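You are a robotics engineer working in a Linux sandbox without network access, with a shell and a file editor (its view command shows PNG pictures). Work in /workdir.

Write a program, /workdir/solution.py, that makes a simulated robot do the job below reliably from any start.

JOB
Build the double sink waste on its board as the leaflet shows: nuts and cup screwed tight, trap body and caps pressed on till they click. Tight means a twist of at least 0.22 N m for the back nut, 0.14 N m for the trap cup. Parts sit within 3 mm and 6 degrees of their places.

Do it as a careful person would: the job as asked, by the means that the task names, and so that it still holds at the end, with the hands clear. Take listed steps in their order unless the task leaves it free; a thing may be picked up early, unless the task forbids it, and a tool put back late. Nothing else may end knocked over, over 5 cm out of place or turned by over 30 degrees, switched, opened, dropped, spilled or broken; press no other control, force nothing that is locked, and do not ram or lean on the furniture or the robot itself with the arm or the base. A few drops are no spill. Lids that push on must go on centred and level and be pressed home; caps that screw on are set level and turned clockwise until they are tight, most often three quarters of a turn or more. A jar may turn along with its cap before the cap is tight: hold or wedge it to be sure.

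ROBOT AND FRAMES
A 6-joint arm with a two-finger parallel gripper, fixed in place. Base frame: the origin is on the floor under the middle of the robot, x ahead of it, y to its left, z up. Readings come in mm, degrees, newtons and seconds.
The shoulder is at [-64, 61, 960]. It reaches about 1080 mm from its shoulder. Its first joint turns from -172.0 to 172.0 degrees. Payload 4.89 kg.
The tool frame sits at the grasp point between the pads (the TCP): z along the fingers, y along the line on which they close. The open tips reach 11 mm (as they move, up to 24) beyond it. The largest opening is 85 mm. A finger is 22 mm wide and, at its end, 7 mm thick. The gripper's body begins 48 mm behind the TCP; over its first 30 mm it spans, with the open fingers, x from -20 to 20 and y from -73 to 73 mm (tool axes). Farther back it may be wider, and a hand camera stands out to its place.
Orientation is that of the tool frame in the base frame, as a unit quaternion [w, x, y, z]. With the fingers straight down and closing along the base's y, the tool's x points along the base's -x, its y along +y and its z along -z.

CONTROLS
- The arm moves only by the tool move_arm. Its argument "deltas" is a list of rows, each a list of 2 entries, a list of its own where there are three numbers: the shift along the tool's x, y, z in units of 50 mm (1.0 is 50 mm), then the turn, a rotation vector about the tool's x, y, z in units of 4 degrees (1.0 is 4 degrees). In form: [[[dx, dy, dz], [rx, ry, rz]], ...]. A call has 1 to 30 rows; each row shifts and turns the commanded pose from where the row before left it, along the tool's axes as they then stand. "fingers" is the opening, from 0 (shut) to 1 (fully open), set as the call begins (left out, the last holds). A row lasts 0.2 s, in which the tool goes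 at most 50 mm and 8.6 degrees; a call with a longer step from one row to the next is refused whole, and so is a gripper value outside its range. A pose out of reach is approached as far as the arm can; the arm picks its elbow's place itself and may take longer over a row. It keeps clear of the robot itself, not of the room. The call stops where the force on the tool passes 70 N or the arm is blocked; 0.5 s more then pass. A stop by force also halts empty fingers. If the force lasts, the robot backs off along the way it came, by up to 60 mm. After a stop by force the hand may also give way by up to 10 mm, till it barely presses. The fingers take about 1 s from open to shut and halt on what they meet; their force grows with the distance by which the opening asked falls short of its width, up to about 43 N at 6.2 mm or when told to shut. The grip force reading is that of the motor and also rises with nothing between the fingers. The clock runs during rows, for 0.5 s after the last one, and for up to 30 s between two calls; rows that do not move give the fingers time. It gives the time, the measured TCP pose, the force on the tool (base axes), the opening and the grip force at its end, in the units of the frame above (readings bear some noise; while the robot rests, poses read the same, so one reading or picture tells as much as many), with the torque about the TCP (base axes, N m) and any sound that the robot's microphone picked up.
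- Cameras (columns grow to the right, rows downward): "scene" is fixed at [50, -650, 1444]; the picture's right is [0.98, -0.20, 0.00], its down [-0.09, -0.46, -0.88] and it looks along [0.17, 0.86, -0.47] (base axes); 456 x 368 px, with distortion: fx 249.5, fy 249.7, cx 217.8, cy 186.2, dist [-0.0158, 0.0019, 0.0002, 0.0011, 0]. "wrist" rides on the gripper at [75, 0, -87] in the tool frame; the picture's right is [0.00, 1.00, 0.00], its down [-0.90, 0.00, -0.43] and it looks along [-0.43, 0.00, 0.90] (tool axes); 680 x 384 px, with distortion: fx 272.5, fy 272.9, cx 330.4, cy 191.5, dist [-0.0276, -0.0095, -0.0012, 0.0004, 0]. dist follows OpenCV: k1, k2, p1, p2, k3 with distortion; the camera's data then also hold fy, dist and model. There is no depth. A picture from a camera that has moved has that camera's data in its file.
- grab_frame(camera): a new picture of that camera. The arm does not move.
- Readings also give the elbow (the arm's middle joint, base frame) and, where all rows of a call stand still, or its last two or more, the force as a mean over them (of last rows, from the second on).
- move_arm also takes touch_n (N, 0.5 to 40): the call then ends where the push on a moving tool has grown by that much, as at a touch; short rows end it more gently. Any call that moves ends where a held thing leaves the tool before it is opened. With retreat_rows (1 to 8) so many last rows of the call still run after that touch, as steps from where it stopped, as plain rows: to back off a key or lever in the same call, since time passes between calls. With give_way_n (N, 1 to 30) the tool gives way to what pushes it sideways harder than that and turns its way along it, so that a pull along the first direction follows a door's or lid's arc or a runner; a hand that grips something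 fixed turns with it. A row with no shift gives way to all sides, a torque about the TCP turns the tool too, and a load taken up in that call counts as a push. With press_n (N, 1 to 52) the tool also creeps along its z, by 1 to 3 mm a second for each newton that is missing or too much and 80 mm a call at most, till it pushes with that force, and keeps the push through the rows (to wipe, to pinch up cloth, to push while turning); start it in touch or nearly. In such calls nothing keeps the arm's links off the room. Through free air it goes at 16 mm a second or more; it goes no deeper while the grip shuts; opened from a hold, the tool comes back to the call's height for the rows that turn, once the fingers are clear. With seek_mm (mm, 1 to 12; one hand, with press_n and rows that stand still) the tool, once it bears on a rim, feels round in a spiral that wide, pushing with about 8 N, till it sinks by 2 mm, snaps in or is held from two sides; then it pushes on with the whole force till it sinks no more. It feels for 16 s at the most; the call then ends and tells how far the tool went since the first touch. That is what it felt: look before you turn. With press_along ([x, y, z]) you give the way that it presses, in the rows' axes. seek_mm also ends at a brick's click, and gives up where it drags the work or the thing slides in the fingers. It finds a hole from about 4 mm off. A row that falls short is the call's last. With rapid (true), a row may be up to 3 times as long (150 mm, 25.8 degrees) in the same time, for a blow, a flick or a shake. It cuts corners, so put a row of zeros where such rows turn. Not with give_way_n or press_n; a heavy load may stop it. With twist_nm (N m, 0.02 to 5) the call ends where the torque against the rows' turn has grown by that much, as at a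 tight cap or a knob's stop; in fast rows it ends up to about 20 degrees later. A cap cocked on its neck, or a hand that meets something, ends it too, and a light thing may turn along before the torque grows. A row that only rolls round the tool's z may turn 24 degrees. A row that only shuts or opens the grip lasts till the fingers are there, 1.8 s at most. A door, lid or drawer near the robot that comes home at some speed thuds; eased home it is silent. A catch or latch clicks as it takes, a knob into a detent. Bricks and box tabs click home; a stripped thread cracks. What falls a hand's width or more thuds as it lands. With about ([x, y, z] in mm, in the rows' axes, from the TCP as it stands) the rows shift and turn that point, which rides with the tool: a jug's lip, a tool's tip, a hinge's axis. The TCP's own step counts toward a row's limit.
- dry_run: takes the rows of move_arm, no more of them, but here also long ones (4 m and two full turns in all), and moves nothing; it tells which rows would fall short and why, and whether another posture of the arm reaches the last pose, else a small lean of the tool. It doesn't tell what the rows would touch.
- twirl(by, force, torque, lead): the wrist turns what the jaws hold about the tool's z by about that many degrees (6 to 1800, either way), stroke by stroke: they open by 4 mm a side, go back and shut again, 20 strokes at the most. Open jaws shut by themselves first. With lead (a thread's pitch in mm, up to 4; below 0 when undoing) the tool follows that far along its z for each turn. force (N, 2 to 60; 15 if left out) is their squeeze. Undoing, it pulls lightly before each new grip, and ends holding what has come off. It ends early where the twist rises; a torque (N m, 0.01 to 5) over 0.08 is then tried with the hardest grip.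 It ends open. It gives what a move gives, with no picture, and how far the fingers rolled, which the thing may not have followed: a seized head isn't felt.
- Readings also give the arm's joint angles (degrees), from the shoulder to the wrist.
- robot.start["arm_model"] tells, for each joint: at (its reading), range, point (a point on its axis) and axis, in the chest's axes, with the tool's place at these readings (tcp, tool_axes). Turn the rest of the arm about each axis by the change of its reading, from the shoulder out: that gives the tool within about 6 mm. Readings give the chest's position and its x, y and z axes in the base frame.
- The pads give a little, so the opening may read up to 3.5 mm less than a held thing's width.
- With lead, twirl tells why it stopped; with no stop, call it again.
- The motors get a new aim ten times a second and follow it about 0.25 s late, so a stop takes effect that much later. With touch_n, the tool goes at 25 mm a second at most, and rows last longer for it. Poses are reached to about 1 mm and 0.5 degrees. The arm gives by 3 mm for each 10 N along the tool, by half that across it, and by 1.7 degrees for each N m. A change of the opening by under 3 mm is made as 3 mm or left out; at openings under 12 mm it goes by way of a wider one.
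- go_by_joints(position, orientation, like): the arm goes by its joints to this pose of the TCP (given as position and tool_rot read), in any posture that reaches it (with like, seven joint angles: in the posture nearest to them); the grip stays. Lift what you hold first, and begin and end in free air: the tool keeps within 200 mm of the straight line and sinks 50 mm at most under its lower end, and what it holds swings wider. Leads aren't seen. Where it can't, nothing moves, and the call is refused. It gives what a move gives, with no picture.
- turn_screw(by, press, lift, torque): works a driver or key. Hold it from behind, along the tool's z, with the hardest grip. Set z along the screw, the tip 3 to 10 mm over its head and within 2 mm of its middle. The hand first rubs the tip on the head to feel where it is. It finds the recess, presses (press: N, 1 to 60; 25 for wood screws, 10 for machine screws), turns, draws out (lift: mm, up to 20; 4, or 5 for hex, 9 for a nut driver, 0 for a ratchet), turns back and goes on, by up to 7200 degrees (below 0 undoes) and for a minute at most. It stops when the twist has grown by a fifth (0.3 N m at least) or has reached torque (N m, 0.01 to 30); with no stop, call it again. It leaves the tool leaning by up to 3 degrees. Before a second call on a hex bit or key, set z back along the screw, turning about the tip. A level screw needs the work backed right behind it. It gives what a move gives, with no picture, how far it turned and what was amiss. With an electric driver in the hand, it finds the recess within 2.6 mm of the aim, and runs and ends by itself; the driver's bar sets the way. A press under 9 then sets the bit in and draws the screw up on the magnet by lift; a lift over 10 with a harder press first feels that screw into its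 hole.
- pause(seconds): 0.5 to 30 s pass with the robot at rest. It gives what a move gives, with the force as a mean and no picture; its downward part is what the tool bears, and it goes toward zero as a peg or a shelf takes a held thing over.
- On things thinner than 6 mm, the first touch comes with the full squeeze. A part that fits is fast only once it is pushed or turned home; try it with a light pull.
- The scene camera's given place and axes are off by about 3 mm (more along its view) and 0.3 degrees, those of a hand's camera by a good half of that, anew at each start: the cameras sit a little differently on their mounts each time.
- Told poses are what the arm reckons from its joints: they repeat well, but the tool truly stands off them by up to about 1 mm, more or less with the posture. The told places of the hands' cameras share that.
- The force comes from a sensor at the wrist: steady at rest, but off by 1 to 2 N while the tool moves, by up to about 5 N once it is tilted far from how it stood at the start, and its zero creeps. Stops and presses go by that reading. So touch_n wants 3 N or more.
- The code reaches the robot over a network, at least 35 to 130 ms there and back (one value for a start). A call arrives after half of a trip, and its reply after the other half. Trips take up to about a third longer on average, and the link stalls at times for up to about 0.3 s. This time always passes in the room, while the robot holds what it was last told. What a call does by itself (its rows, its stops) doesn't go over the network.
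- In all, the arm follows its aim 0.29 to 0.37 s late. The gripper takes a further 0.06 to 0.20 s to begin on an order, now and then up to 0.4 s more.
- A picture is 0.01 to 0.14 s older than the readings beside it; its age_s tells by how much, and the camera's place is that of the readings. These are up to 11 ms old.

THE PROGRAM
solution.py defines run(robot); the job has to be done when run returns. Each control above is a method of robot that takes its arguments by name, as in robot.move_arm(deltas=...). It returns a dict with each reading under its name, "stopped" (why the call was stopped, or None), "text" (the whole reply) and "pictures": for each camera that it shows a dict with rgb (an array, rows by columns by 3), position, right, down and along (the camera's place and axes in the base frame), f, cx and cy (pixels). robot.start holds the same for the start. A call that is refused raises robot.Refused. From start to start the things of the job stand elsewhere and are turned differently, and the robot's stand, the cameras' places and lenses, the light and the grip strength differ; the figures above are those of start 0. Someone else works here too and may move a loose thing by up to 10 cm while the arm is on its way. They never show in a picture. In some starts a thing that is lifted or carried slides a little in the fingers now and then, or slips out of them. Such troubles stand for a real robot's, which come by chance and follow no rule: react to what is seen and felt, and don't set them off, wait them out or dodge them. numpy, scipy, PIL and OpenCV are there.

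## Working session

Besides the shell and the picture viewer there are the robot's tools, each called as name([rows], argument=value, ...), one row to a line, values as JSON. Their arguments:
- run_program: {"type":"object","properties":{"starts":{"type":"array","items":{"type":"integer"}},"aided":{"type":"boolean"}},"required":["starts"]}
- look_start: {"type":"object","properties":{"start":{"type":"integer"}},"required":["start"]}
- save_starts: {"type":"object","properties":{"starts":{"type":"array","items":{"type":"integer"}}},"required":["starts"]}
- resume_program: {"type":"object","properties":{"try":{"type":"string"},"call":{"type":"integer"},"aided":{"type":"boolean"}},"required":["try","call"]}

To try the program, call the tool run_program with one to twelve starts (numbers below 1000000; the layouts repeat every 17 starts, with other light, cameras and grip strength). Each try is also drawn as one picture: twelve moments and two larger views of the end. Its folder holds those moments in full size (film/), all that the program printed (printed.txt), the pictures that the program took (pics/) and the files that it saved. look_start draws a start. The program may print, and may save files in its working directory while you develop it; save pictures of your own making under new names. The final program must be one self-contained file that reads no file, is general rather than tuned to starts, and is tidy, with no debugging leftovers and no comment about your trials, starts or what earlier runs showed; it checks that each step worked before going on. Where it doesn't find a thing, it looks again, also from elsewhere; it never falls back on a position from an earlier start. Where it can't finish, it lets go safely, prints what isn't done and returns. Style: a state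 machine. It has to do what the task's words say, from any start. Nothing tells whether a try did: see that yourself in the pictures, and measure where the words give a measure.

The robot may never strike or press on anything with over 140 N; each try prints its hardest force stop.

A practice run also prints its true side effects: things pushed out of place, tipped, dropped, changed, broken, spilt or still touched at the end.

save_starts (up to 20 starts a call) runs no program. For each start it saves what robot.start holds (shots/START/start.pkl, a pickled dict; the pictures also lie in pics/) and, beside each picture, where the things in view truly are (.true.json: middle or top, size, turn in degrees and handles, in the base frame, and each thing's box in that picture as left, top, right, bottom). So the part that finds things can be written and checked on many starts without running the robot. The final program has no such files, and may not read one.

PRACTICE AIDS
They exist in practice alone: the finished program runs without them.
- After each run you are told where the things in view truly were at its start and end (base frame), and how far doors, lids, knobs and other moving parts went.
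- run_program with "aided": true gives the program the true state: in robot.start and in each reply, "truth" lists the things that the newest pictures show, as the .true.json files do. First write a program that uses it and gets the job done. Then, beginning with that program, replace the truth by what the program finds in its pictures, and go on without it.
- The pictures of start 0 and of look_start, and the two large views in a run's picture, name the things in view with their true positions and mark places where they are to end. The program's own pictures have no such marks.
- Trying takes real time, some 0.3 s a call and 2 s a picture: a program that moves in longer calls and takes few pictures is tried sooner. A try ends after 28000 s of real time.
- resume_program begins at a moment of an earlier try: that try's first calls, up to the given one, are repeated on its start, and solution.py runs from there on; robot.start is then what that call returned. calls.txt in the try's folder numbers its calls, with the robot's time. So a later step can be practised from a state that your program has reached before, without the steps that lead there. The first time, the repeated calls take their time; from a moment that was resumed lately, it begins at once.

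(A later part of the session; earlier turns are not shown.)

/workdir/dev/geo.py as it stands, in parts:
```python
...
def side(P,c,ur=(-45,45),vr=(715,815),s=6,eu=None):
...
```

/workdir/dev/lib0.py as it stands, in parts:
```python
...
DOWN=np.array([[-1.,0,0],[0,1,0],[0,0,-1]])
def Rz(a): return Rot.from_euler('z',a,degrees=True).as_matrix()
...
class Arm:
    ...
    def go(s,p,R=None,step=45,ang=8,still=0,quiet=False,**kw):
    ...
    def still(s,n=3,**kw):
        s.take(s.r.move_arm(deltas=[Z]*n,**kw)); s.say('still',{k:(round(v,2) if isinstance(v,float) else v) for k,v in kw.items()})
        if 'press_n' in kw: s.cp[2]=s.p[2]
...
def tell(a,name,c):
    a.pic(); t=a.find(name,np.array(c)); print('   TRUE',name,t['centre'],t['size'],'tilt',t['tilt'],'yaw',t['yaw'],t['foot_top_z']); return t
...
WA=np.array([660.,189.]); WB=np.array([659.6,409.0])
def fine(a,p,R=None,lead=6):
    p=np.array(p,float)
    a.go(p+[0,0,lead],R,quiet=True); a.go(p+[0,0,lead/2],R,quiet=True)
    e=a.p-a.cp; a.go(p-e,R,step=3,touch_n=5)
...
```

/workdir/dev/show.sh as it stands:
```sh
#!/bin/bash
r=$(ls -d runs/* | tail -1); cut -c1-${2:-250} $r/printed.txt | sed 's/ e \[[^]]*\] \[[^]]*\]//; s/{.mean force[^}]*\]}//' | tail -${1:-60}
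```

run_program(starts=[19], aided=true)

```text
start 19: the program ran to its end; ended at 258 s after 75 calls; force stops 0; side effects: none; picture: runs/011_start19/film.png
truly, at the start (base frame, mm): twin pipe middle [769.0, 387.0, 766.0], turned -85.0 degrees; gasket middle [553.0, 630.0, 724.0], turned -88.0 degrees; seal ring middle [569.0, 547.0, 724.0], turned -173.0 degrees; gasket middle [553.0, -62.0, 724.0], turned -94.0 degrees; seal ring middle [572.0, 93.0, 724.0], turned -67.0 degrees; dip tube middle [786.0, -50.0, 743.0], turned 33.0 degrees; back nut middle [512.0, 464.0, 727.0], turned 163.0 degrees; blanking cap middle [560.0, 312.0, 729.0], turned 20.0 degrees; back nut middle [531.0, 211.0, 727.0], turned -86.0 degrees; blanking cap middle [533.0, 385.0, 729.0], turned -99.0 degrees; trap body middle [754.0, 635.0, 754.0], turned -121.0 degrees; trap cup middle [669.0, -79.0, 744.0], turned -149.0 degrees
truly, at the end (base frame, mm): twin pipe middle [769.0, 387.0, 766.0], turned -85.0 degrees; gasket middle [660.0, 410.0, 746.0], turned -91.0 degrees; seal ring middle [569.0, 547.0, 724.0], turned -173.0 degrees; gasket middle [660.0, 190.0, 746.0], turned -93.0 degrees; seal ring middle [572.0, 93.0, 724.0], turned -67.0 degrees; dip tube middle [786.0, -50.0, 743.0], turned 33.0 degrees; back nut middle [660.0, 410.0, 757.0], turned 154.0 degrees; blanking cap middle [560.0, 312.0, 729.0], turned 20.0 degrees; back nut middle [660.0, 190.0, 760.0], turned 124.0 degrees; blanking cap middle [533.0, 385.0, 729.0], turned -99.0 degrees; trap body middle [754.0, 635.0, 754.0], turned -121.0 degrees; trap cup middle [669.0, -79.0, 744.0], turned -149.0 degrees; leaflet middle [924.0, 213.0, 853.0], turned -89.0 degrees
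 {'mean force': [-0.12, -0.22, -0.36]}
go [512. 464. 800.] | t 151.1 p [512.5, 463.5, 800.3] e [ 0.4 -0.4  0.2] [-0.2  0.   0.1] F [0.0, -0.4, -0.3] M [0.04, -0.01, 0.04] g 70.6 0.0 
go [512.  464.  742.4] | t 155.1 p [511.1, 464.1, 742.5] e [-0.7  0.1  0.1] [ 0.2 -0.   0.1] F [0.2, 0.0, -0.5] M [-0.02, 0.02, 0.04] g 70.6 0.2 
still {'fingers': 0.0} | t 157.4 p [511.1, 464.1, 742.6] e [-0.7  0.1  0.2] [ 0.2 -0.   0.1] F [-0.1, -0.1, -0.1] M [0.0, -0.02, 0.03] g 58.1 32.0 {'mean force': [-0.02, -0.16, -0.12]}
   TRUE back nut [512.0, 464.0, 727.0] [57.0, 57.0, 15.0] tilt 0 yaw 163.0 [720.0, 735.0]
go [659.6 409.  835. ] | t 160.4 p [659.5, 408.6, 835.1] e [-0.1 -0.3  0.1] [-0.1  0.   0. ] F [0.4, 0.4, -0.4] M [-0.1, 0.03, 0.02] g 58.1 31.8 
   TRUE back nut [660.0, 408.0, 819.0] [57.0, 57.0, 15.0] tilt 0 yaw 163.0 [812.0, 827.0]
STOP: stopped in row 21: the force on the tool changed by as much as was asked; the commanded pose now lies on the row's line, as far along as the tool got
go [659.6 409.  765. ] | t 165.4 p [659.3, 410.0, 779.7] e [-0.3  1.   0. ] [ 0.1 -0.1  0.1] F [1.2, 3.0, 0.3] M [0.06, 0.03, 0.03] g 58.1 31.6 
   TRUE back nut [660.0, 410.0, 764.0] [57.0, 57.0, 15.0] tilt 0 yaw 162.0 [757.0, 772.0]
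time_s: 231.2
position: [660.4, 410.3, 775.4]
tool_rot: [0.003, 0.903, 0.43, 0.005]
force: [-0.3, 0.0, -0.4]
mean force: [0.03, -0.01, -0.5]
moment: [0.0, -0.05, 0.03]
finger_gap: 72.2
finger_force: 0.2
joint angles: [23.9, 45.6, 0.0, 82.3, 128.5, 90.4, 152.9]
elbow: [334.9, 129.1, 1256.8]
chest position: [-0.1, -0.0, 960.1]
chest axes: [[1.0, 0.0, 0.0], [0.0, 1.0, 0.0], [0.0, 0.0, 1.0]]
fingers rolled: 1030.0
strokes: 7
   TRUE back nut [660.0, 410.0, 758.0] [57.0, 57.0, 15.0] tilt 0 yaw -148.0 [750.0, 765.0]
time_s: 254.6
position: [660.2, 410.2, 775.4]
tool_rot: [0.005, -0.464, 0.886, -0.004]
force: [0.0, 0.0, -1.1]
mean force: [-0.01, -0.09, -0.66]
moment: [-0.02, -0.01, 0.01]
finger_gap: 72.5
finger_force: 0.0
joint angles: [23.9, 45.6, 0.0, 82.4, 128.6, 90.4, -31.5]
elbow: [335.0, 129.0, 1257.9]
chest position: [-0.1, -0.0, 960.1]
chest axes: [[1.0, 0.0, 0.0], [0.0, 1.0, 0.0], [0.0, 0.0, 1.0]]
fingers rolled: 38.0
strokes: 2
stopped: the twist at the wrist rose to the torque asked for
   TRUE back nut [660.0, 410.0, 757.0] [57.0, 57.0, 15.0] tilt 0 yaw 154.0 [750.0, 765.0]
still {'fingers': 0.82} | t 256.2 p [660.2, 410.2, 775.4] e [0. 0. 0.] [0. 0. 0.] F [-0.5, -0.1, -0.7] M [0.0, -0.08, 0.03] g 69.0 0.1 {'mean force': [-0.03, -0.12, -0.71]}
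```

```bash
cd /workdir; dev/show.sh 300 400 | grep -v -e ^chest -e ^elbow -e '^joints allow' -e "^STOP.*force on the tool changed"| head -80; tail -1 runs/011*/calls.txt
```

```text
still {'fingers': 0.0} | t 7.5 p [552.8, -35.7, 746.8] F [0.1, -0.2, -0.4] M [0.04, -0.01, 0.02] g 8.6 32.7 
go [660.  213.3 822.9] | t 15.6 p [659.9, 213.1, 822.4] F [-0.5, 0.0, -0.1] M [-0.01, -0.08, 0.02] g 8.6 32.8 
still {'fingers': 0.19} | t 16.9 p [659.8, 213.4, 822.5] F [-0.3, 0.2, -0.2] M [-0.02, -0.05, 0.02] g 16.4 0.1 
   TRUE gasket [659.0, 189.0, 763.0] [58.0, 58.0, 8.0] tilt 20 yaw -92.0 [747.0, 780.0]
go [659.7 188.7 785. ] | t 22.9 p [660.6, 189.3, 795.4] F [0.0, 0.6, 0.5] M [-0.04, -0.04, 0.02] g 44.5 0.5 
   TRUE gasket [659.0, 189.0, 769.0] [58.0, 58.0, 8.0] tilt 0 yaw -93.0 [765.0, 773.0]
go [659.9 189.1 785. ] | t 31.1 p [660.5, 189.4, 787.4] F [0.4, 0.2, 0.1] M [-0.02, 0.02, 0.03] g 44.9 1.3 
   TRUE gasket [660.0, 190.0, 746.0] [58.0, 58.0, 8.0] tilt 0 yaw -93.0 [742.0, 750.0]
still {'fingers': 0.0} | t 43.4 p [553.0, 655.9, 747.1] F [-0.1, 0.5, -0.1] M [-0.07, -0.01, 0.02] g 8.6 32.9 
go [659.2 433.2 822.5] | t 49.6 p [659.2, 433.2, 822.9] F [-0.4, 0.5, -0.1] M [-0.07, -0.08, 0.04] g 8.6 32.7 
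still {'fingers': 0.19} | t 51.0 p [659.1, 433.3, 823.0] F [0.0, 0.4, -0.5] M [-0.07, -0.01, 0.03] g 16.4 0.0 
   TRUE gasket [659.0, 409.0, 764.0] [58.0, 58.0, 8.0] tilt 19 yaw -88.0 [747.0, 780.0]
go [659.4 408.8 785. ] | t 57.5 p [659.7, 409.6, 788.1] F [0.1, 0.4, 1.0] M [-0.02, -0.02, 0.03] g 44.5 0.1 
   TRUE gasket [660.0, 410.0, 746.0] [58.0, 58.0, 8.0] tilt 0 yaw -91.0 [742.0, 750.0]
go [531. 211. 800.] | t 63.4 p [531.0, 211.0, 799.7] F [-0.1, 0.0, 0.1] M [-0.02, -0.01, 0.01] g 72.5 0.0 
go [531.  211.  742.4] | t 66.5 p [530.8, 211.1, 742.2] F [0.2, 0.4, -0.1] M [-0.08, 0.02, 0.02] g 72.5 0.1 
still {'fingers': 0.0} | t 68.6 p [530.7, 211.0, 742.2] F [0.0, 0.4, -0.4] M [-0.09, 0.0, 0.03] g 58.1 31.8 
   TRUE back nut [531.0, 211.0, 728.0] [57.0, 57.0, 15.0] tilt 0 yaw -86.0 [720.0, 735.0]
go [660. 189. 835.] | t 71.5 p [660.8, 188.4, 834.5] F [-0.2, 0.1, -0.4] M [-0.03, -0.04, 0.04] g 58.1 31.9 
   TRUE back nut [661.0, 189.0, 820.0] [57.0, 57.0, 15.0] tilt 0 yaw -85.0 [812.0, 827.0]
go [660. 189. 765.] | t 76.0 p [660.9, 189.1, 786.8] F [-0.4, 0.6, -0.4] M [-0.02, -0.07, 0.0] g 58.1 32.8 
   TRUE back nut [661.0, 189.0, 772.0] [57.0, 57.0, 15.0] tilt 1 yaw -85.0 [764.0, 780.0]
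time_s: 143.2
position: [661.5, 190.4, 790.4]
tool_rot: [-0.002, -0.259, 0.966, -0.002]
force: [-1.0, 0.1, 0.3]
mean force: [-0.19, -0.19, 1.14]
moment: [-0.02, -0.1, 0.08]
finger_gap: 38.6
finger_force: 32.2
joint angles: [5.4, 34.5, 0.0, 100.6, 134.9, 90.3, -24.6]
fingers rolled: 870.0
strokes: 6
stopped: the grip shut on nothing
   TRUE back nut [660.0, 190.0, 760.0] [57.0, 57.0, 15.0] tilt 0 yaw 125.0 [752.0, 767.0]
still {'fingers': 0.82} | t 145.5 p [661.5, 190.4, 790.4] F [-0.3, -0.1, -0.2] M [0.0, -0.06, 0.02] g 70.6 0.1 
go [512. 464. 800.] | t 151.1 p [512.5, 463.5, 800.3] F [0.0, -0.4, -0.3] M [0.04, -0.01, 0.04] g 70.6 0.0 
go [512.  464.  742.4] | t 155.1 p [511.1, 464.1, 742.5] F [0.2, 0.0, -0.5] M [-0.02, 0.02, 0.04] g 70.6 0.2 
still {'fingers': 0.0} | t 157.4 p [511.1, 464.1, 742.6] F [-0.1, -0.1, -0.1] M [0.0, -0.02, 0.03] g 58.1 32.0 
   TRUE back nut [512.0, 464.0, 727.0] [57.0, 57.0, 15.0] tilt 0 yaw 163.0 [720.0, 735.0]
go [659.6 409.  835. ] | t 160.4 p [659.5, 408.6, 835.1] F [0.4, 0.4, -0.4] M [-0.1, 0.03, 0.02] g 58.1 31.8 
   TRUE back nut [660.0, 408.0, 819.0] [57.0, 57.0, 15.0] tilt 0 yaw 163.0 [812.0, 827.0]
go [659.6 409.  765. ] | t 165.4 p [659.3, 410.0, 779.7] F [1.2, 3.0, 0.3] M [0.06, 0.03, 0.03] g 58.1 31.6 
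   TRUE back nut [660.0, 410.0, 764.0] [57.0, 57.0, 15.0] tilt 0 yaw 162.0 [757.0, 772.0]
time_s: 231.2
position: [660.4, 410.3, 775.4]
tool_rot: [0.003, 0.903, 0.43, 0.005]
force: [-0.3, 0.0, -0.4]
mean force: [0.03, -0.01, -0.5]
moment: [0.0, -0.05, 0.03]
finger_gap: 72.2
finger_force: 0.2
joint angles: [23.9, 45.6, 0.0, 82.3, 128.5, 90.4, 152.9]
fingers rolled: 1030.0
strokes: 7
   TRUE back nut [660.0, 410.0, 758.0] [57.0, 57.0, 15.0] tilt 0 yaw -148.0 [750.0, 765.0]
time_s: 254.6
position: [660.2, 410.2, 775.4]
tool_rot: [0.005, -0.464, 0.886, -0.004]
force: [0.0, 0.0, -1.1]
mean force: [-0.01, -0.09, -0.66]
moment: [-0.02, -0.01, 0.01]
finger_gap: 72.5
finger_force: 0.0
joint angles: [23.9, 45.6, 0.0, 82.4, 128.6, 90.4, -31.5]
fingers rolled: 38.0
strokes: 2
stopped: the twist at the wrist rose to the torque asked for
   TRUE back nut [660.0, 410.0, 757.0] [57.0, 57.0, 15.0] tilt 0 yaw 154.0 [750.0, 765.0]
still {'fingers': 0.82} | t 256.2 p [660.2, 410.2, 775.4] F [-0.5, -0.1, -0.7] M [0.0, -0.08, 0.03] g 69.0 0.1 
75 258.4 s move_arm
```

```bash
cd /workdir && cat dev/lib0.py > solution.py; cat >> solution.py <<'E'
def run(robot):
    a=Arm(robot)
    a.go(a.cp+[0,0,5],DOWN,quiet=True)
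    a.go([*WA,840],DOWN,quiet=True); a.go([*WA,840],Rz(150)@DOWN,fingers=70/85,quiet=True)
    W=np.array([660,189.8])
    a.go([*W,790],step=10,quiet=True); fine(a,[*W,774]); a.still(2,fingers=0)
    for k in range(10):
        a.go(a.cp-[0,0,.19],Rz(-30)@a.goalR,ang=8,twist_nm=0.2,still=0); 
        if a.o['stopped']: break
    tell(a,'back nut',W)
    a.still(2,fingers=68/85); a.go(a.cp,Rz(60)@DOWN,quiet=True); a.still(2,fingers=0)
    for k in range(22):
        a.go(a.cp,Rz(-4)@a.goalR,ang=2,quiet=True); print(k,a.o['moment'],a.o['force'],round(np.degrees(np.arctan2(-a.R[1,0],-a.R[0,0])),1),a.o['stopped'],a.o['text'].split('chest axes')[1][55:])
    tell(a,'back nut',W)
E
```

```text
(no output)
```

resume_program(try="011_start19", call=75, aided=true)

```text
start 19: the program ran to its end; ended at 394 s after 51 calls; force stops 3, the hardest at 75 N; side effects: waste gasket2 is still touched; waste nut2 is still touched; picture: runs/012_start19/film.png
truly, at the start (base frame, mm): twin pipe middle [769.0, 387.0, 766.0], turned -85.0 degrees; gasket middle [553.0, 630.0, 724.0], turned -88.0 degrees; seal ring middle [569.0, 547.0, 724.0], turned -173.0 degrees; gasket middle [553.0, -62.0, 724.0], turned -94.0 degrees; seal ring middle [572.0, 93.0, 724.0], turned -67.0 degrees; dip tube middle [786.0, -50.0, 743.0], turned 33.0 degrees; back nut middle [512.0, 464.0, 727.0], turned 163.0 degrees; blanking cap middle [560.0, 312.0, 729.0], turned 20.0 degrees; back nut middle [531.0, 211.0, 727.0], turned -86.0 degrees; blanking cap middle [533.0, 385.0, 729.0], turned -99.0 degrees; trap body middle [754.0, 635.0, 754.0], turned -121.0 degrees; trap cup middle [669.0, -79.0, 744.0], turned -149.0 degrees
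truly, at the end (base frame, mm): twin pipe middle [769.0, 387.0, 766.0], turned -85.0 degrees; gasket middle [660.0, 410.0, 746.0], turned -91.0 degrees; seal ring middle [569.0, 547.0, 724.0], turned -173.0 degrees; gasket middle [660.0, 190.0, 746.0], turned 45.0 degrees; seal ring middle [572.0, 93.0, 724.0], turned -67.0 degrees; dip tube middle [786.0, -50.0, 743.0], turned 33.0 degrees; back nut middle [660.0, 410.0, 757.0], turned 154.0 degrees; blanking cap middle [560.0, 312.0, 729.0], turned 20.0 degrees; back nut middle [660.0, 190.0, 759.0], turned -27.0 degrees; blanking cap middle [533.0, 385.0, 729.0], turned -99.0 degrees; trap body middle [754.0, 635.0, 754.0], turned -121.0 degrees; trap cup middle [669.0, -79.0, 744.0], turned -149.0 degrees; leaflet middle [924.0, 213.0, 853.0], turned -89.0 degrees
 N
stopped in row 6: the held thing left the tool; the commanded pose is now the measured one
STOP: stopped in row 6: the held thing left the tool; the commanded pose is now the measured one
11 [-0.07, -0.03, 0.04] [0.5, 3.0, 0.7] -174.8 stopped in row 6: the held thing left the tool; the commanded pose is now the measured one .0001, 1.0]]
stops so far: 1, the hardest at 73 N
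stopped in row 6: the held thing left the tool; the commanded pose is now the measured one
STOP: stopped in row 21: the force on the tool passed its limit at 73 N (the readings are from after the stop); the commanded pose is now the measured one
12 [0.27, -0.2, -0.05] [-1.2, 6.7, 1.6] -176.8 stopped in row 21: the force on the tool passed its limit at 73 N (the readings are from after the stop); the commanded pose is now the measured one .0001, 1.0]]
stops so far: 2, the hardest at 73 N
stopped in row 21: the force on the tool passed its limit at 73 N (the readings are from after the stop); the commanded pose is now the measured one
STOP: stopped in row 20: the force on the tool passed its limit at 75 N (the readings are from after the stop); the commanded pose is now the measured one
13 [-0.13, -0.08, -0.19] [-1.0, 6.7, 1.7] -178.4 stopped in row 20: the force on the tool passed its limit at 75 N (the readings are from after the stop); the commanded pose is now the measured one 0001, 0.0002, 1.0]]
stops so far: 3, the hardest at 75 N
stopped in row 20: the force on the tool passed its limit at 75 N (the readings are from after the stop); the commanded pose is now the measured one
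14 [0.07, -0.25, -0.15] [26.7, 21.2, -0.7] -0.0 None .0005, 1.0]]
stops so far: 3, the hardest at 75 N
15 [0.15, -0.22, -0.08] [27.2, 20.0, -0.7] -3.9 None .0005, 1.0]]
stops so far: 3, the hardest at 75 N
16 [-0.01, -0.19, -0.08] [27.5, 20.6, -1.1] -8.0 None .0005, 1.0]]
stops so far: 3, the hardest at 75 N
17 [-0.08, -0.4, -0.11] [26.1, 16.7, -0.8] -11.7 None .0004, 1.0]]
stops so far: 3, the hardest at 75 N
18 [-0.19, -0.17, -0.1] [27.1, 17.1, -0.4] -15.6 None .0005, 1.0]]
stops so far: 3, the hardest at 75 N
19 [-0.16, -0.21, -0.09] [26.1, 14.1, -0.4] -19.8 None .0004, 1.0]]
stops so far: 3, the hardest at 75 N
20 [-0.2, -0.21, -0.08] [26.2, 15.0, -0.5] -24.0 None .0004, 1.0]]
stops so far: 3, the hardest at 75 N
21 [-0.2, -0.23, -0.08] [26.7, 15.6, -0.7] -27.9 None .0004, 1.0]]
stops so far: 3, the hardest at 75 N
   TRUE back nut [660.0, 190.0, 759.0] [57.0, 57.0, 15.0] tilt 0 yaw -27.0 [751.0, 766.0]
```

```bash
cd /workdir; dev/show.sh 300 300 | head -24
```

```text
go [659.3 189.7 774.5] | t 270.4 p [659.8, 189.9, 774.4] F [0.2, -0.4, -0.4] M [0.04, 0.01, 0.03] g 69.0 0.0 
still {'fingers': 0} | t 272.0 p [659.8, 190.0, 774.6] F [0.1, -0.3, -0.4] M [0.01, -0.01, 0.03] g 57.7 32.7 
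go [659.4 189.7 774.3] | t 273.6 p [660.1, 190.3, 774.5] F [1.3, 3.2, -0.1] M [0.03, 0.05, 0.06] g 57.7 32.5 
go [659.4 189.7 774.1] | t 275.1 p [660.4, 190.7, 774.2] F [3.5, 2.7, -0.3] M [0.02, 0.06, 0.05] g 57.7 32.1 
go [659.4 189.7 773.9] | t 276.7 p [660.8, 190.5, 774.1] F [3.7, 2.4, -0.4] M [0.07, -0.01, 0.05] g 57.7 32.8 
go [659.4 189.7 773.7] | t 278.3 p [660.9, 190.1, 774.0] F [7.4, 2.5, -0.3] M [0.1, -0.03, 0.05] g 57.7 32.1 
go [659.4 189.7 773.5] | t 279.9 p [661.0, 189.8, 773.8] F [6.1, 0.5, -0.5] M [-0.09, -0.21, 0.06] g 57.7 31.9 
go [659.4 189.7 773.4] | t 281.4 p [660.9, 189.3, 773.5] F [6.1, 0.1, -0.5] M [-0.01, -0.19, 0.07] g 57.7 32.6 
go [659.4 189.7 773.2] | t 283.0 p [660.7, 189.1, 773.3] F [3.7, 0.1, -0.4] M [-0.04, -0.01, 0.05] g 57.7 32.1 
go [659.4 189.7 773. ] | t 284.7 p [660.5, 189.0, 773.1] F [3.1, -2.2, -0.1] M [-0.02, -0.29, 0.06] g 57.7 32.0 
go [659.4 189.7 772.8] | t 286.3 p [660.1, 189.2, 772.9] F [3.5, 0.1, -0.4] M [-0.03, -0.37, 0.05] g 57.7 32.3 
go [659.4 189.7 772.6] | t 288.8 p [659.9, 189.5, 772.8] F [0.8, 0.1, -6.3] M [-0.44, -0.36, 0.01] g 57.7 31.6 
   TRUE back nut [660.0, 190.0, 758.0] [57.0, 57.0, 15.0] tilt 0 yaw -175.0 [750.0, 765.0]
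still {'fingers': 0.8} | t 292.2 p [660.0, 189.5, 770.6] F [0.0, -0.7, -0.5] M [0.07, 0.01, 0.01] g 68.2 0.1 
still {'fingers': 0} | t 295.9 p [659.8, 189.6, 774.9] F [0.7, 3.0, -0.8] M [-0.09, -0.01, 0.03] g 58.1 32.4 
STOP: stopped in row 21: the force on the tool passed its limit at 73 N (the readings are from after the stop); the commanded pose is now the measured one
0 [0.07, 0.05, 0.0] [-0.6, 7.4, -0.2] -173.2 stopped in row 21: the force on the tool passed its limit at 73 N (the readings are from after the stop); the commanded pose is now the measured one .0001, 1.0]]
stops so far: 1, the hardest at 73 N
stopped in row 21: the force on the tool passed its limit at 73 N (the readings are from after the stop); the commanded pose is now the measured one
STOP: stopped in row 15: the held thing left the tool; the commanded pose is now the measured one
1 [0.01, 0.06, 0.0] [0.7, 7.2, 0.4] -174.9 stopped in row 15: the held thing left the tool; the commanded pose is now the measured one .0001, 1.0]]
stops so far: 1, the hardest at 73 N
stopped in row 15: the held thing left the tool; the commanded pose is now the measured one
2 [-0.11, -0.05, 0.06] [1.0, 3.1, 0.1] -174.8 None 1.0]]
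```

```bash
cd /workdir && mkdir -p src && cat > dev/lib1.py <<'E'
import numpy as np, cv2, pickle, time
from scipy.spatial.transform import Rotation as Rot
np.set_printoptions(suppress=True)
DOWN=np.diag([-1.,1,-1]); Z=[[0,0,0],[0,0,0]]
def turn(v): return Rot.from_rotvec(np.asarray(v,float),degrees=True).as_matrix()
def turn_of(R): return Rot.from_matrix(R).as_rotvec(degrees=True)
def att(yaw,lean=(0,0)): return turn([lean[0],lean[1],0])@turn([0,0,yaw])@DOWN
def tip(w): return np.sqrt(57.15**2-(w/2-5)**2)-31.9
def wrap(a): return (a+180)%360-180
def split(R,near):
    z=-R[:,2]; ax=np.cross([0,0,1],z); s=np.linalg.norm(ax)
    lean=ax[:2]/max(s,1e-9)*np.degrees(np.arctan2(s,z[2]))
    Y=turn([lean[0],lean[1],0]).T@R@DOWN
    return near+wrap(np.degrees(np.arctan2(Y[1,0],Y[0,0]))-near),lean
class Arm:
    def __init__(s,robot):
        s.r=robot; s.log=[]; s.take(robot.start); s.sync(); s.goal=(s.yaw,np.zeros(2))
    def take(s,o):
        q=o['tool_rot']; s.o=o; s.p=np.array(o['position'],float); s.R=Rot.from_quat([*q[1:],q[0]]).as_matrix()
        j=o['joint angles']; s.myaw,s.mlean=split(s.R,j[0]-j[-1]); s.F=np.array(o.get('mean force',o['force'])); return o
    def sync(s): s.cp=s.p.copy(); s.yaw=s.myaw; s.lean=s.mlean.copy()
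    def go(s,p=None,yaw=None,lean=None,step=45,ang=None,still=0,quiet=False,**kw):
        p=s.cp.copy() if p is None else np.array(p,float)
        yaw=s.goal[0] if yaw is None else yaw; lean=s.goal[1] if lean is None else np.array(lean,float); s.goal=(yaw,lean)
        d=p-s.cp; dy=yaw-s.yaw; dl=lean-s.lean; ang=ang or 8
        n=int(max(1,np.ceil(np.linalg.norm(d)/step),np.ceil(np.hypot(dy,np.linalg.norm(dl))/ang)))
        rows=[];R=att(s.yaw,s.lean)
        for i in range(1,n+1):
            R2=att(s.yaw+dy*i/n,s.lean+dl*i/n); rows.append([(R.T@d/n/50).tolist(),(turn_of(R.T@R2)/4).tolist()]); R=R2
        rows+=[Z]*still
        while rows:
            o=s.take(s.r.move_arm(deltas=rows[:30],**kw)); rows=rows[30:]
            if o['stopped']: break
        if o['stopped']:
            if "row's line" in o['stopped'] and abs(dy)<2:
                t=np.clip((s.p-s.cp)@d/max(d@d,1e-9),0,1); s.cp=s.cp+t*d; s.yaw+=t*dy; s.lean=s.lean+t*dl
            else: s.sync()
        else:
            s.cp=p; s.yaw=yaw; s.lean=lean.copy()
            if 'press_n' in kw: s.cp[2]=s.p[2]-.3*s.F[2]
            elif np.linalg.norm(s.F)<2:
                e=s.p-s.cp; s.cp=s.cp+e*(1 if np.linalg.norm(e)>1.6 else .2)
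                s.yaw+=.2*(s.myaw-s.yaw); s.lean+=.2*(s.mlean-s.lean)
        if not quiet or o['stopped']: s.say('go')
        return o
    def still(s,n=3,quiet=False,**kw):
        s.take(s.r.move_arm(deltas=[Z]*n,**kw))
        if 'press_n' in kw: s.cp=s.p-s.F*[.15,.15,.3]
        if not quiet: s.say('still',*[f'{k}={v:.2f}' for k,v in kw.items()])
    def say(s,*a):
        o=s.o
        ex={k:v for k,v in o.items() if k not in('time_s','position','force','moment','finger_gap','finger_force','stopped','text','pictures','tool_rot','joint angles','elbow','chest position','chest axes','truth','arm_model',"joints allow a turn about the tool's z of",'mean force') and not k.startswith('stopped in')}
        print(*a,o['time_s'],o['position'],f'y{s.myaw:.1f}','F',o['force'],'Mz',o['moment'][2],'g',o['finger_gap'],o['finger_force'],(o['stopped'] or '').replace('the force on the tool changed by as much as was asked','TOUCH').replace("; the commanded pose now lies on the row's line, as far along as the tool got",''),ex or '')
    def pic(s,cam='wrist'):
        o=s.r.grab_frame(camera=cam); P=o['pictures'][cam]; s.truth=o.get('truth')
        s.log.append(dict(P,p=s.p.copy(),R=s.R.copy(),truth=o.get('truth'),gap=s.o['finger_gap'])); return P
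    def tell(s,name,near):
        s.pic(); c=[t for t in s.truth if t['name']==name]
        t=min(c,key=lambda t:np.linalg.norm(np.array(t['centre'][:2])-np.array(near)[:2]))
        print('   TRUE',name,t['centre'],'tilt',t['tilt'],'yaw',t['yaw'],t['foot_top_z']); return t
    def save(s,name='pics.pkl'): pickle.dump(s.log,open(name,'wb'))
    def fine(s,p,lead=6,**kw):
        p=np.array(p,float); s.go(p+[0,0,lead+4],quiet=True); s.go(p+[0,0,lead],quiet=True,step=4)
        s.go(p-(s.p-s.cp),step=3,touch_n=5,**kw)
WA=np.array([660.,189.7]); WB=np.array([659.8,409.7]); WM=(WA+WB)/2
E
cat dev/lib1.py > solution.py; cat >> solution.py <<'E'
def run(robot):
    a=Arm(robot); W=WA
    a.go([*WA,840],yaw=150,fingers=70/85,quiet=True)
    a.go([*W,790],step=10,quiet=True); a.fine([*W,776.5]); a.still(2,fingers=0)
    a.go(a.cp-[0,0,1.8],yaw=-140,ang=8,twist_nm=0.15)
    a.tell('back nut',W)
    a.still(2,fingers=68/85); a.go([*W,774.5],yaw=150,quiet=True); a.still(2,fingers=0)
    a.go(yaw=40,ang=3,twist_nm=0.1)
    for k in range(30):
        a.go(yaw=a.myaw-5 if k==0 else a.goal[0]-5,ang=2.6)
    a.tell('back nut',W)
E
```

```text
(no output)
```

resume_program(try="011_start19", call=75, aided=true)

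```text
start 19: the program ran to its end; ended at 343 s after 45 calls; force stops 0; side effects: waste nut2 is still touched; picture: runs/013_start19/film.png
truly, at the start (base frame, mm): twin pipe middle [769.0, 387.0, 766.0], turned -85.0 degrees; gasket middle [553.0, 630.0, 724.0], turned -88.0 degrees; seal ring middle [569.0, 547.0, 724.0], turned -173.0 degrees; gasket middle [553.0, -62.0, 724.0], turned -94.0 degrees; seal ring middle [572.0, 93.0, 724.0], turned -67.0 degrees; dip tube middle [786.0, -50.0, 743.0], turned 33.0 degrees; back nut middle [512.0, 464.0, 727.0], turned 163.0 degrees; blanking cap middle [560.0, 312.0, 729.0], turned 20.0 degrees; back nut middle [531.0, 211.0, 727.0], turned -86.0 degrees; blanking cap middle [533.0, 385.0, 729.0], turned -99.0 degrees; trap body middle [754.0, 635.0, 754.0], turned -121.0 degrees; trap cup middle [669.0, -79.0, 744.0], turned -149.0 degrees
truly, at the end (base frame, mm): twin pipe middle [769.0, 387.0, 766.0], turned -85.0 degrees; gasket middle [660.0, 410.0, 746.0], turned -91.0 degrees; seal ring middle [569.0, 547.0, 724.0], turned -173.0 degrees; gasket middle [660.0, 190.0, 746.0], turned -96.0 degrees; seal ring middle [572.0, 93.0, 724.0], turned -67.0 degrees; back nut middle [660.0, 410.0, 757.0], turned 154.0 degrees; blanking cap middle [560.0, 312.0, 729.0], turned 20.0 degrees; back nut middle [660.0, 190.0, 757.0], turned 106.0 degrees; blanking cap middle [533.0, 385.0, 729.0], turned -99.0 degrees; trap body middle [754.0, 635.0, 754.0], turned -121.0 degrees; leaflet middle [924.0, 213.0, 853.0], turned -89.0 degrees
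ommanded pose is now the measured one 
go 305.7 [660.6, 190.2, 776.3] y74.7 F [-3.1, -0.2, 3.1] Mz 0.28 g 57.3 32.3  
go 306.9 [660.7, 190.2, 776.2] y70.2 F [2.5, -0.8, -0.7] Mz 0.55 g 57.3 32.4  
go 308.1 [660.8, 190.4, 776.2] y65.7 F [0.1, -0.4, -0.7] Mz 0.82 g 57.3 32.6  
go 309.5 [661.0, 190.6, 776.1] y60.7 F [-0.5, -0.6, -0.1] Mz 1.01 g 58.1 33.1  
go 310.8 [660.8, 190.2, 775.9] y54.5 F [0.3, -0.8, -0.9] Mz 0.72 g 58.5 32.7  
go 312.9 [661.0, 190.3, 776.1] y48.8 F [-1.3, -0.2, -0.7] Mz 0.43 g 58.1 32.6  
go 314.1 [660.9, 190.1, 776.5] y43.9 F [0.0, -0.9, -0.8] Mz 0.42 g 57.7 32.8  
go 315.3 [661.0, 190.2, 776.8] y40.2 F [0.5, -0.3, -1.1] Mz 0.89 g 57.7 32.8  
go 317.6 [660.9, 189.9, 776.7] y33.9 F [0.1, -0.4, 0.1] Mz 0.53 g 58.5 33.2  
go 318.7 [660.8, 189.8, 776.6] y29.3 F [2.9, -0.9, -0.7] Mz 0.66 g 58.5 32.8  
go 319.9 [660.7, 189.8, 776.6] y24.1 F [0.9, -1.6, -0.4] Mz 0.49 g 58.1 32.7  
go 321.1 [660.8, 189.8, 776.6] y19.1 F [0.6, -0.8, -0.6] Mz 0.58 g 57.3 32.4  
go 322.2 [660.9, 189.8, 776.6] y15.1 F [0.6, -1.4, -1.0] Mz 0.99 g 57.7 32.3  
go 323.6 [660.9, 189.8, 776.5] y9.1 F [0.2, -1.1, -0.6] Mz 0.75 g 58.5 32.4  
go 324.8 [660.7, 189.7, 776.4] y4.2 F [-0.1, -1.0, -0.5] Mz 0.61 g 58.5 32.8  
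go 326.0 [660.8, 189.7, 776.4] y-1.5 F [0.0, -0.6, -0.3] Mz 0.36 g 57.7 32.8  
go 327.1 [660.7, 189.7, 776.5] y-5.7 F [-0.1, -1.1, -0.6] Mz 0.82 g 57.3 32.5  
go 328.3 [660.7, 189.7, 776.4] y-10.6 F [-0.1, -0.8, -0.3] Mz 0.9 g 58.1 32.6  
go 329.5 [660.6, 189.7, 776.3] y-16.0 F [-0.2, -1.0, -0.4] Mz 0.72 g 58.5 32.1  
go 330.7 [660.6, 189.7, 776.3] y-21.3 F [-0.3, -1.2, -0.3] Mz 0.56 g 58.1 33.2  
go 331.8 [660.5, 189.7, 776.4] y-26.3 F [-1.7, -1.7, 1.5] Mz 0.3 g 57.7 33.5  
go 333.0 [660.3, 189.9, 776.3] y-30.3 F [-0.1, -0.7, -0.6] Mz 1.02 g 57.7 32.8  
go 334.2 [660.1, 190.0, 776.2] y-36.0 F [-0.2, -0.9, -0.7] Mz 0.82 g 58.5 32.2  
go 335.4 [660.1, 190.1, 776.1] y-41.2 F [-0.1, -0.5, -0.3] Mz 0.65 g 58.5 33.8  
go 336.5 [659.8, 190.2, 776.2] y-46.7 F [0.1, -0.6, -0.6] Mz 0.39 g 58.1 33.4  
go 337.7 [659.7, 190.4, 776.2] y-50.8 F [-0.3, -0.3, 1.0] Mz 0.67 g 57.3 31.9  
go 338.9 [660.1, 190.1, 776.1] y-55.5 F [-0.8, -1.1, -0.7] Mz 0.98 g 58.1 32.6  
go 340.1 [660.0, 190.2, 776.0] y-61.0 F [0.2, -0.3, -0.5] Mz 0.75 g 58.5 32.7  
go 341.2 [660.0, 190.4, 776.0] y-66.6 F [-0.3, -0.1, -0.5] Mz 0.57 g 58.1 33.1  
go 342.4 [660.0, 190.6, 776.1] y-71.7 F [1.3, -0.2, -0.4] Mz 0.39 g 57.7 32.8  
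   TRUE back nut [660.0, 190.0, 757.0] tilt 0 yaw 106.0 [750.0, 765.0]
```

```bash
cd /workdir; dev/show.sh 300 300 | head -18
```

```text
go 267.9 [659.6, 189.9, 776.0] y150.1 F [0.2, 0.0, -0.1] Mz 0.0 g 69.0 0.1  
still fingers=0.00 269.4 [659.8, 190.2, 776.4] y150.1 F [-0.4, 0.2, 0.3] Mz -0.04 g 57.7 32.2  
go 281.7 [660.1, 189.4, 774.7] y-139.9 F [0.8, -1.2, -5.5] Mz 0.04 g 57.7 32.4  
   TRUE back nut [660.0, 190.0, 758.0] tilt 0 yaw -165.0 [750.0, 765.0]
still fingers=0.80 285.2 [660.0, 189.4, 772.6] y-139.9 F [-0.1, -0.4, -0.3] Mz 0.03 g 68.6 0.0  
still fingers=0.00 296.4 [660.1, 190.0, 776.8] y150.2 F [-0.4, -0.1, 0.0] Mz 0.0 g 57.3 32.7  
go 304.6 [660.6, 190.1, 776.3] y79.0 F [1.3, 0.7, -0.8] Mz -0.11 g 57.3 32.7 stopped in row 25: the torque grew by the amount asked; the commanded pose is now the measured one 
go 305.7 [660.6, 190.2, 776.3] y74.7 F [-3.1, -0.2, 3.1] Mz 0.28 g 57.3 32.3  
go 306.9 [660.7, 190.2, 776.2] y70.2 F [2.5, -0.8, -0.7] Mz 0.55 g 57.3 32.4  
go 308.1 [660.8, 190.4, 776.2] y65.7 F [0.1, -0.4, -0.7] Mz 0.82 g 57.3 32.6  
go 309.5 [661.0, 190.6, 776.1] y60.7 F [-0.5, -0.6, -0.1] Mz 1.01 g 58.1 33.1  
go 310.8 [660.8, 190.2, 775.9] y54.5 F [0.3, -0.8, -0.9] Mz 0.72 g 58.5 32.7  
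go 312.9 [661.0, 190.3, 776.1] y48.8 F [-1.3, -0.2, -0.7] Mz 0.43 g 58.1 32.6  
go 314.1 [660.9, 190.1, 776.5] y43.9 F [0.0, -0.9, -0.8] Mz 0.42 g 57.7 32.8  
go 315.3 [661.0, 190.2, 776.8] y40.2 F [0.5, -0.3, -1.1] Mz 0.89 g 57.7 32.8  
go 317.6 [660.9, 189.9, 776.7] y33.9 F [0.1, -0.4, 0.1] Mz 0.53 g 58.5 33.2  
go 318.7 [660.8, 189.8, 776.6] y29.3 F [2.9, -0.9, -0.7] Mz 0.66 g 58.5 32.8  
go 319.9 [660.7, 189.8, 776.6] y24.1 F [0.9, -1.6, -0.4] Mz 0.49 g 58.1 32.7  
```

```bash
cd /workdir && tail -1 runs/013*/calls.txt; cat > dev/t2.py <<'E'
import sys; sys.path.insert(0,'dev')
from geo import *
L=pickle.load(open('runs/004_start2/pics.pkl','rb'))
a=np.radians(-85); eu=[np.cos(a),np.sin(a),0]
A=side(L[4],[769,387],ur=(-145,145),vr=(712,822),s=4,eu=eu)
B=side(L[5],[769,387],ur=(-145,145),vr=(700,822),s=4,eu=eu)
a=np.radians(-31); c=np.array([754,635])-14.5*np.array([np.cos(a),np.sin(a)]); print(c)
C=side(L[11],c,ur=(-40,70),vr=(705,800),s=5); D=side(L[4],c,ur=(-50,72),vr=(705,800),s=5)
cv2.imwrite('dev/m.png',np.vstack([A,B,np.hstack([C,D])]))
E
python3 dev/t2.py
```

```text
120 342.5 s grab_frame
[741.57107414 642.46805209]
```

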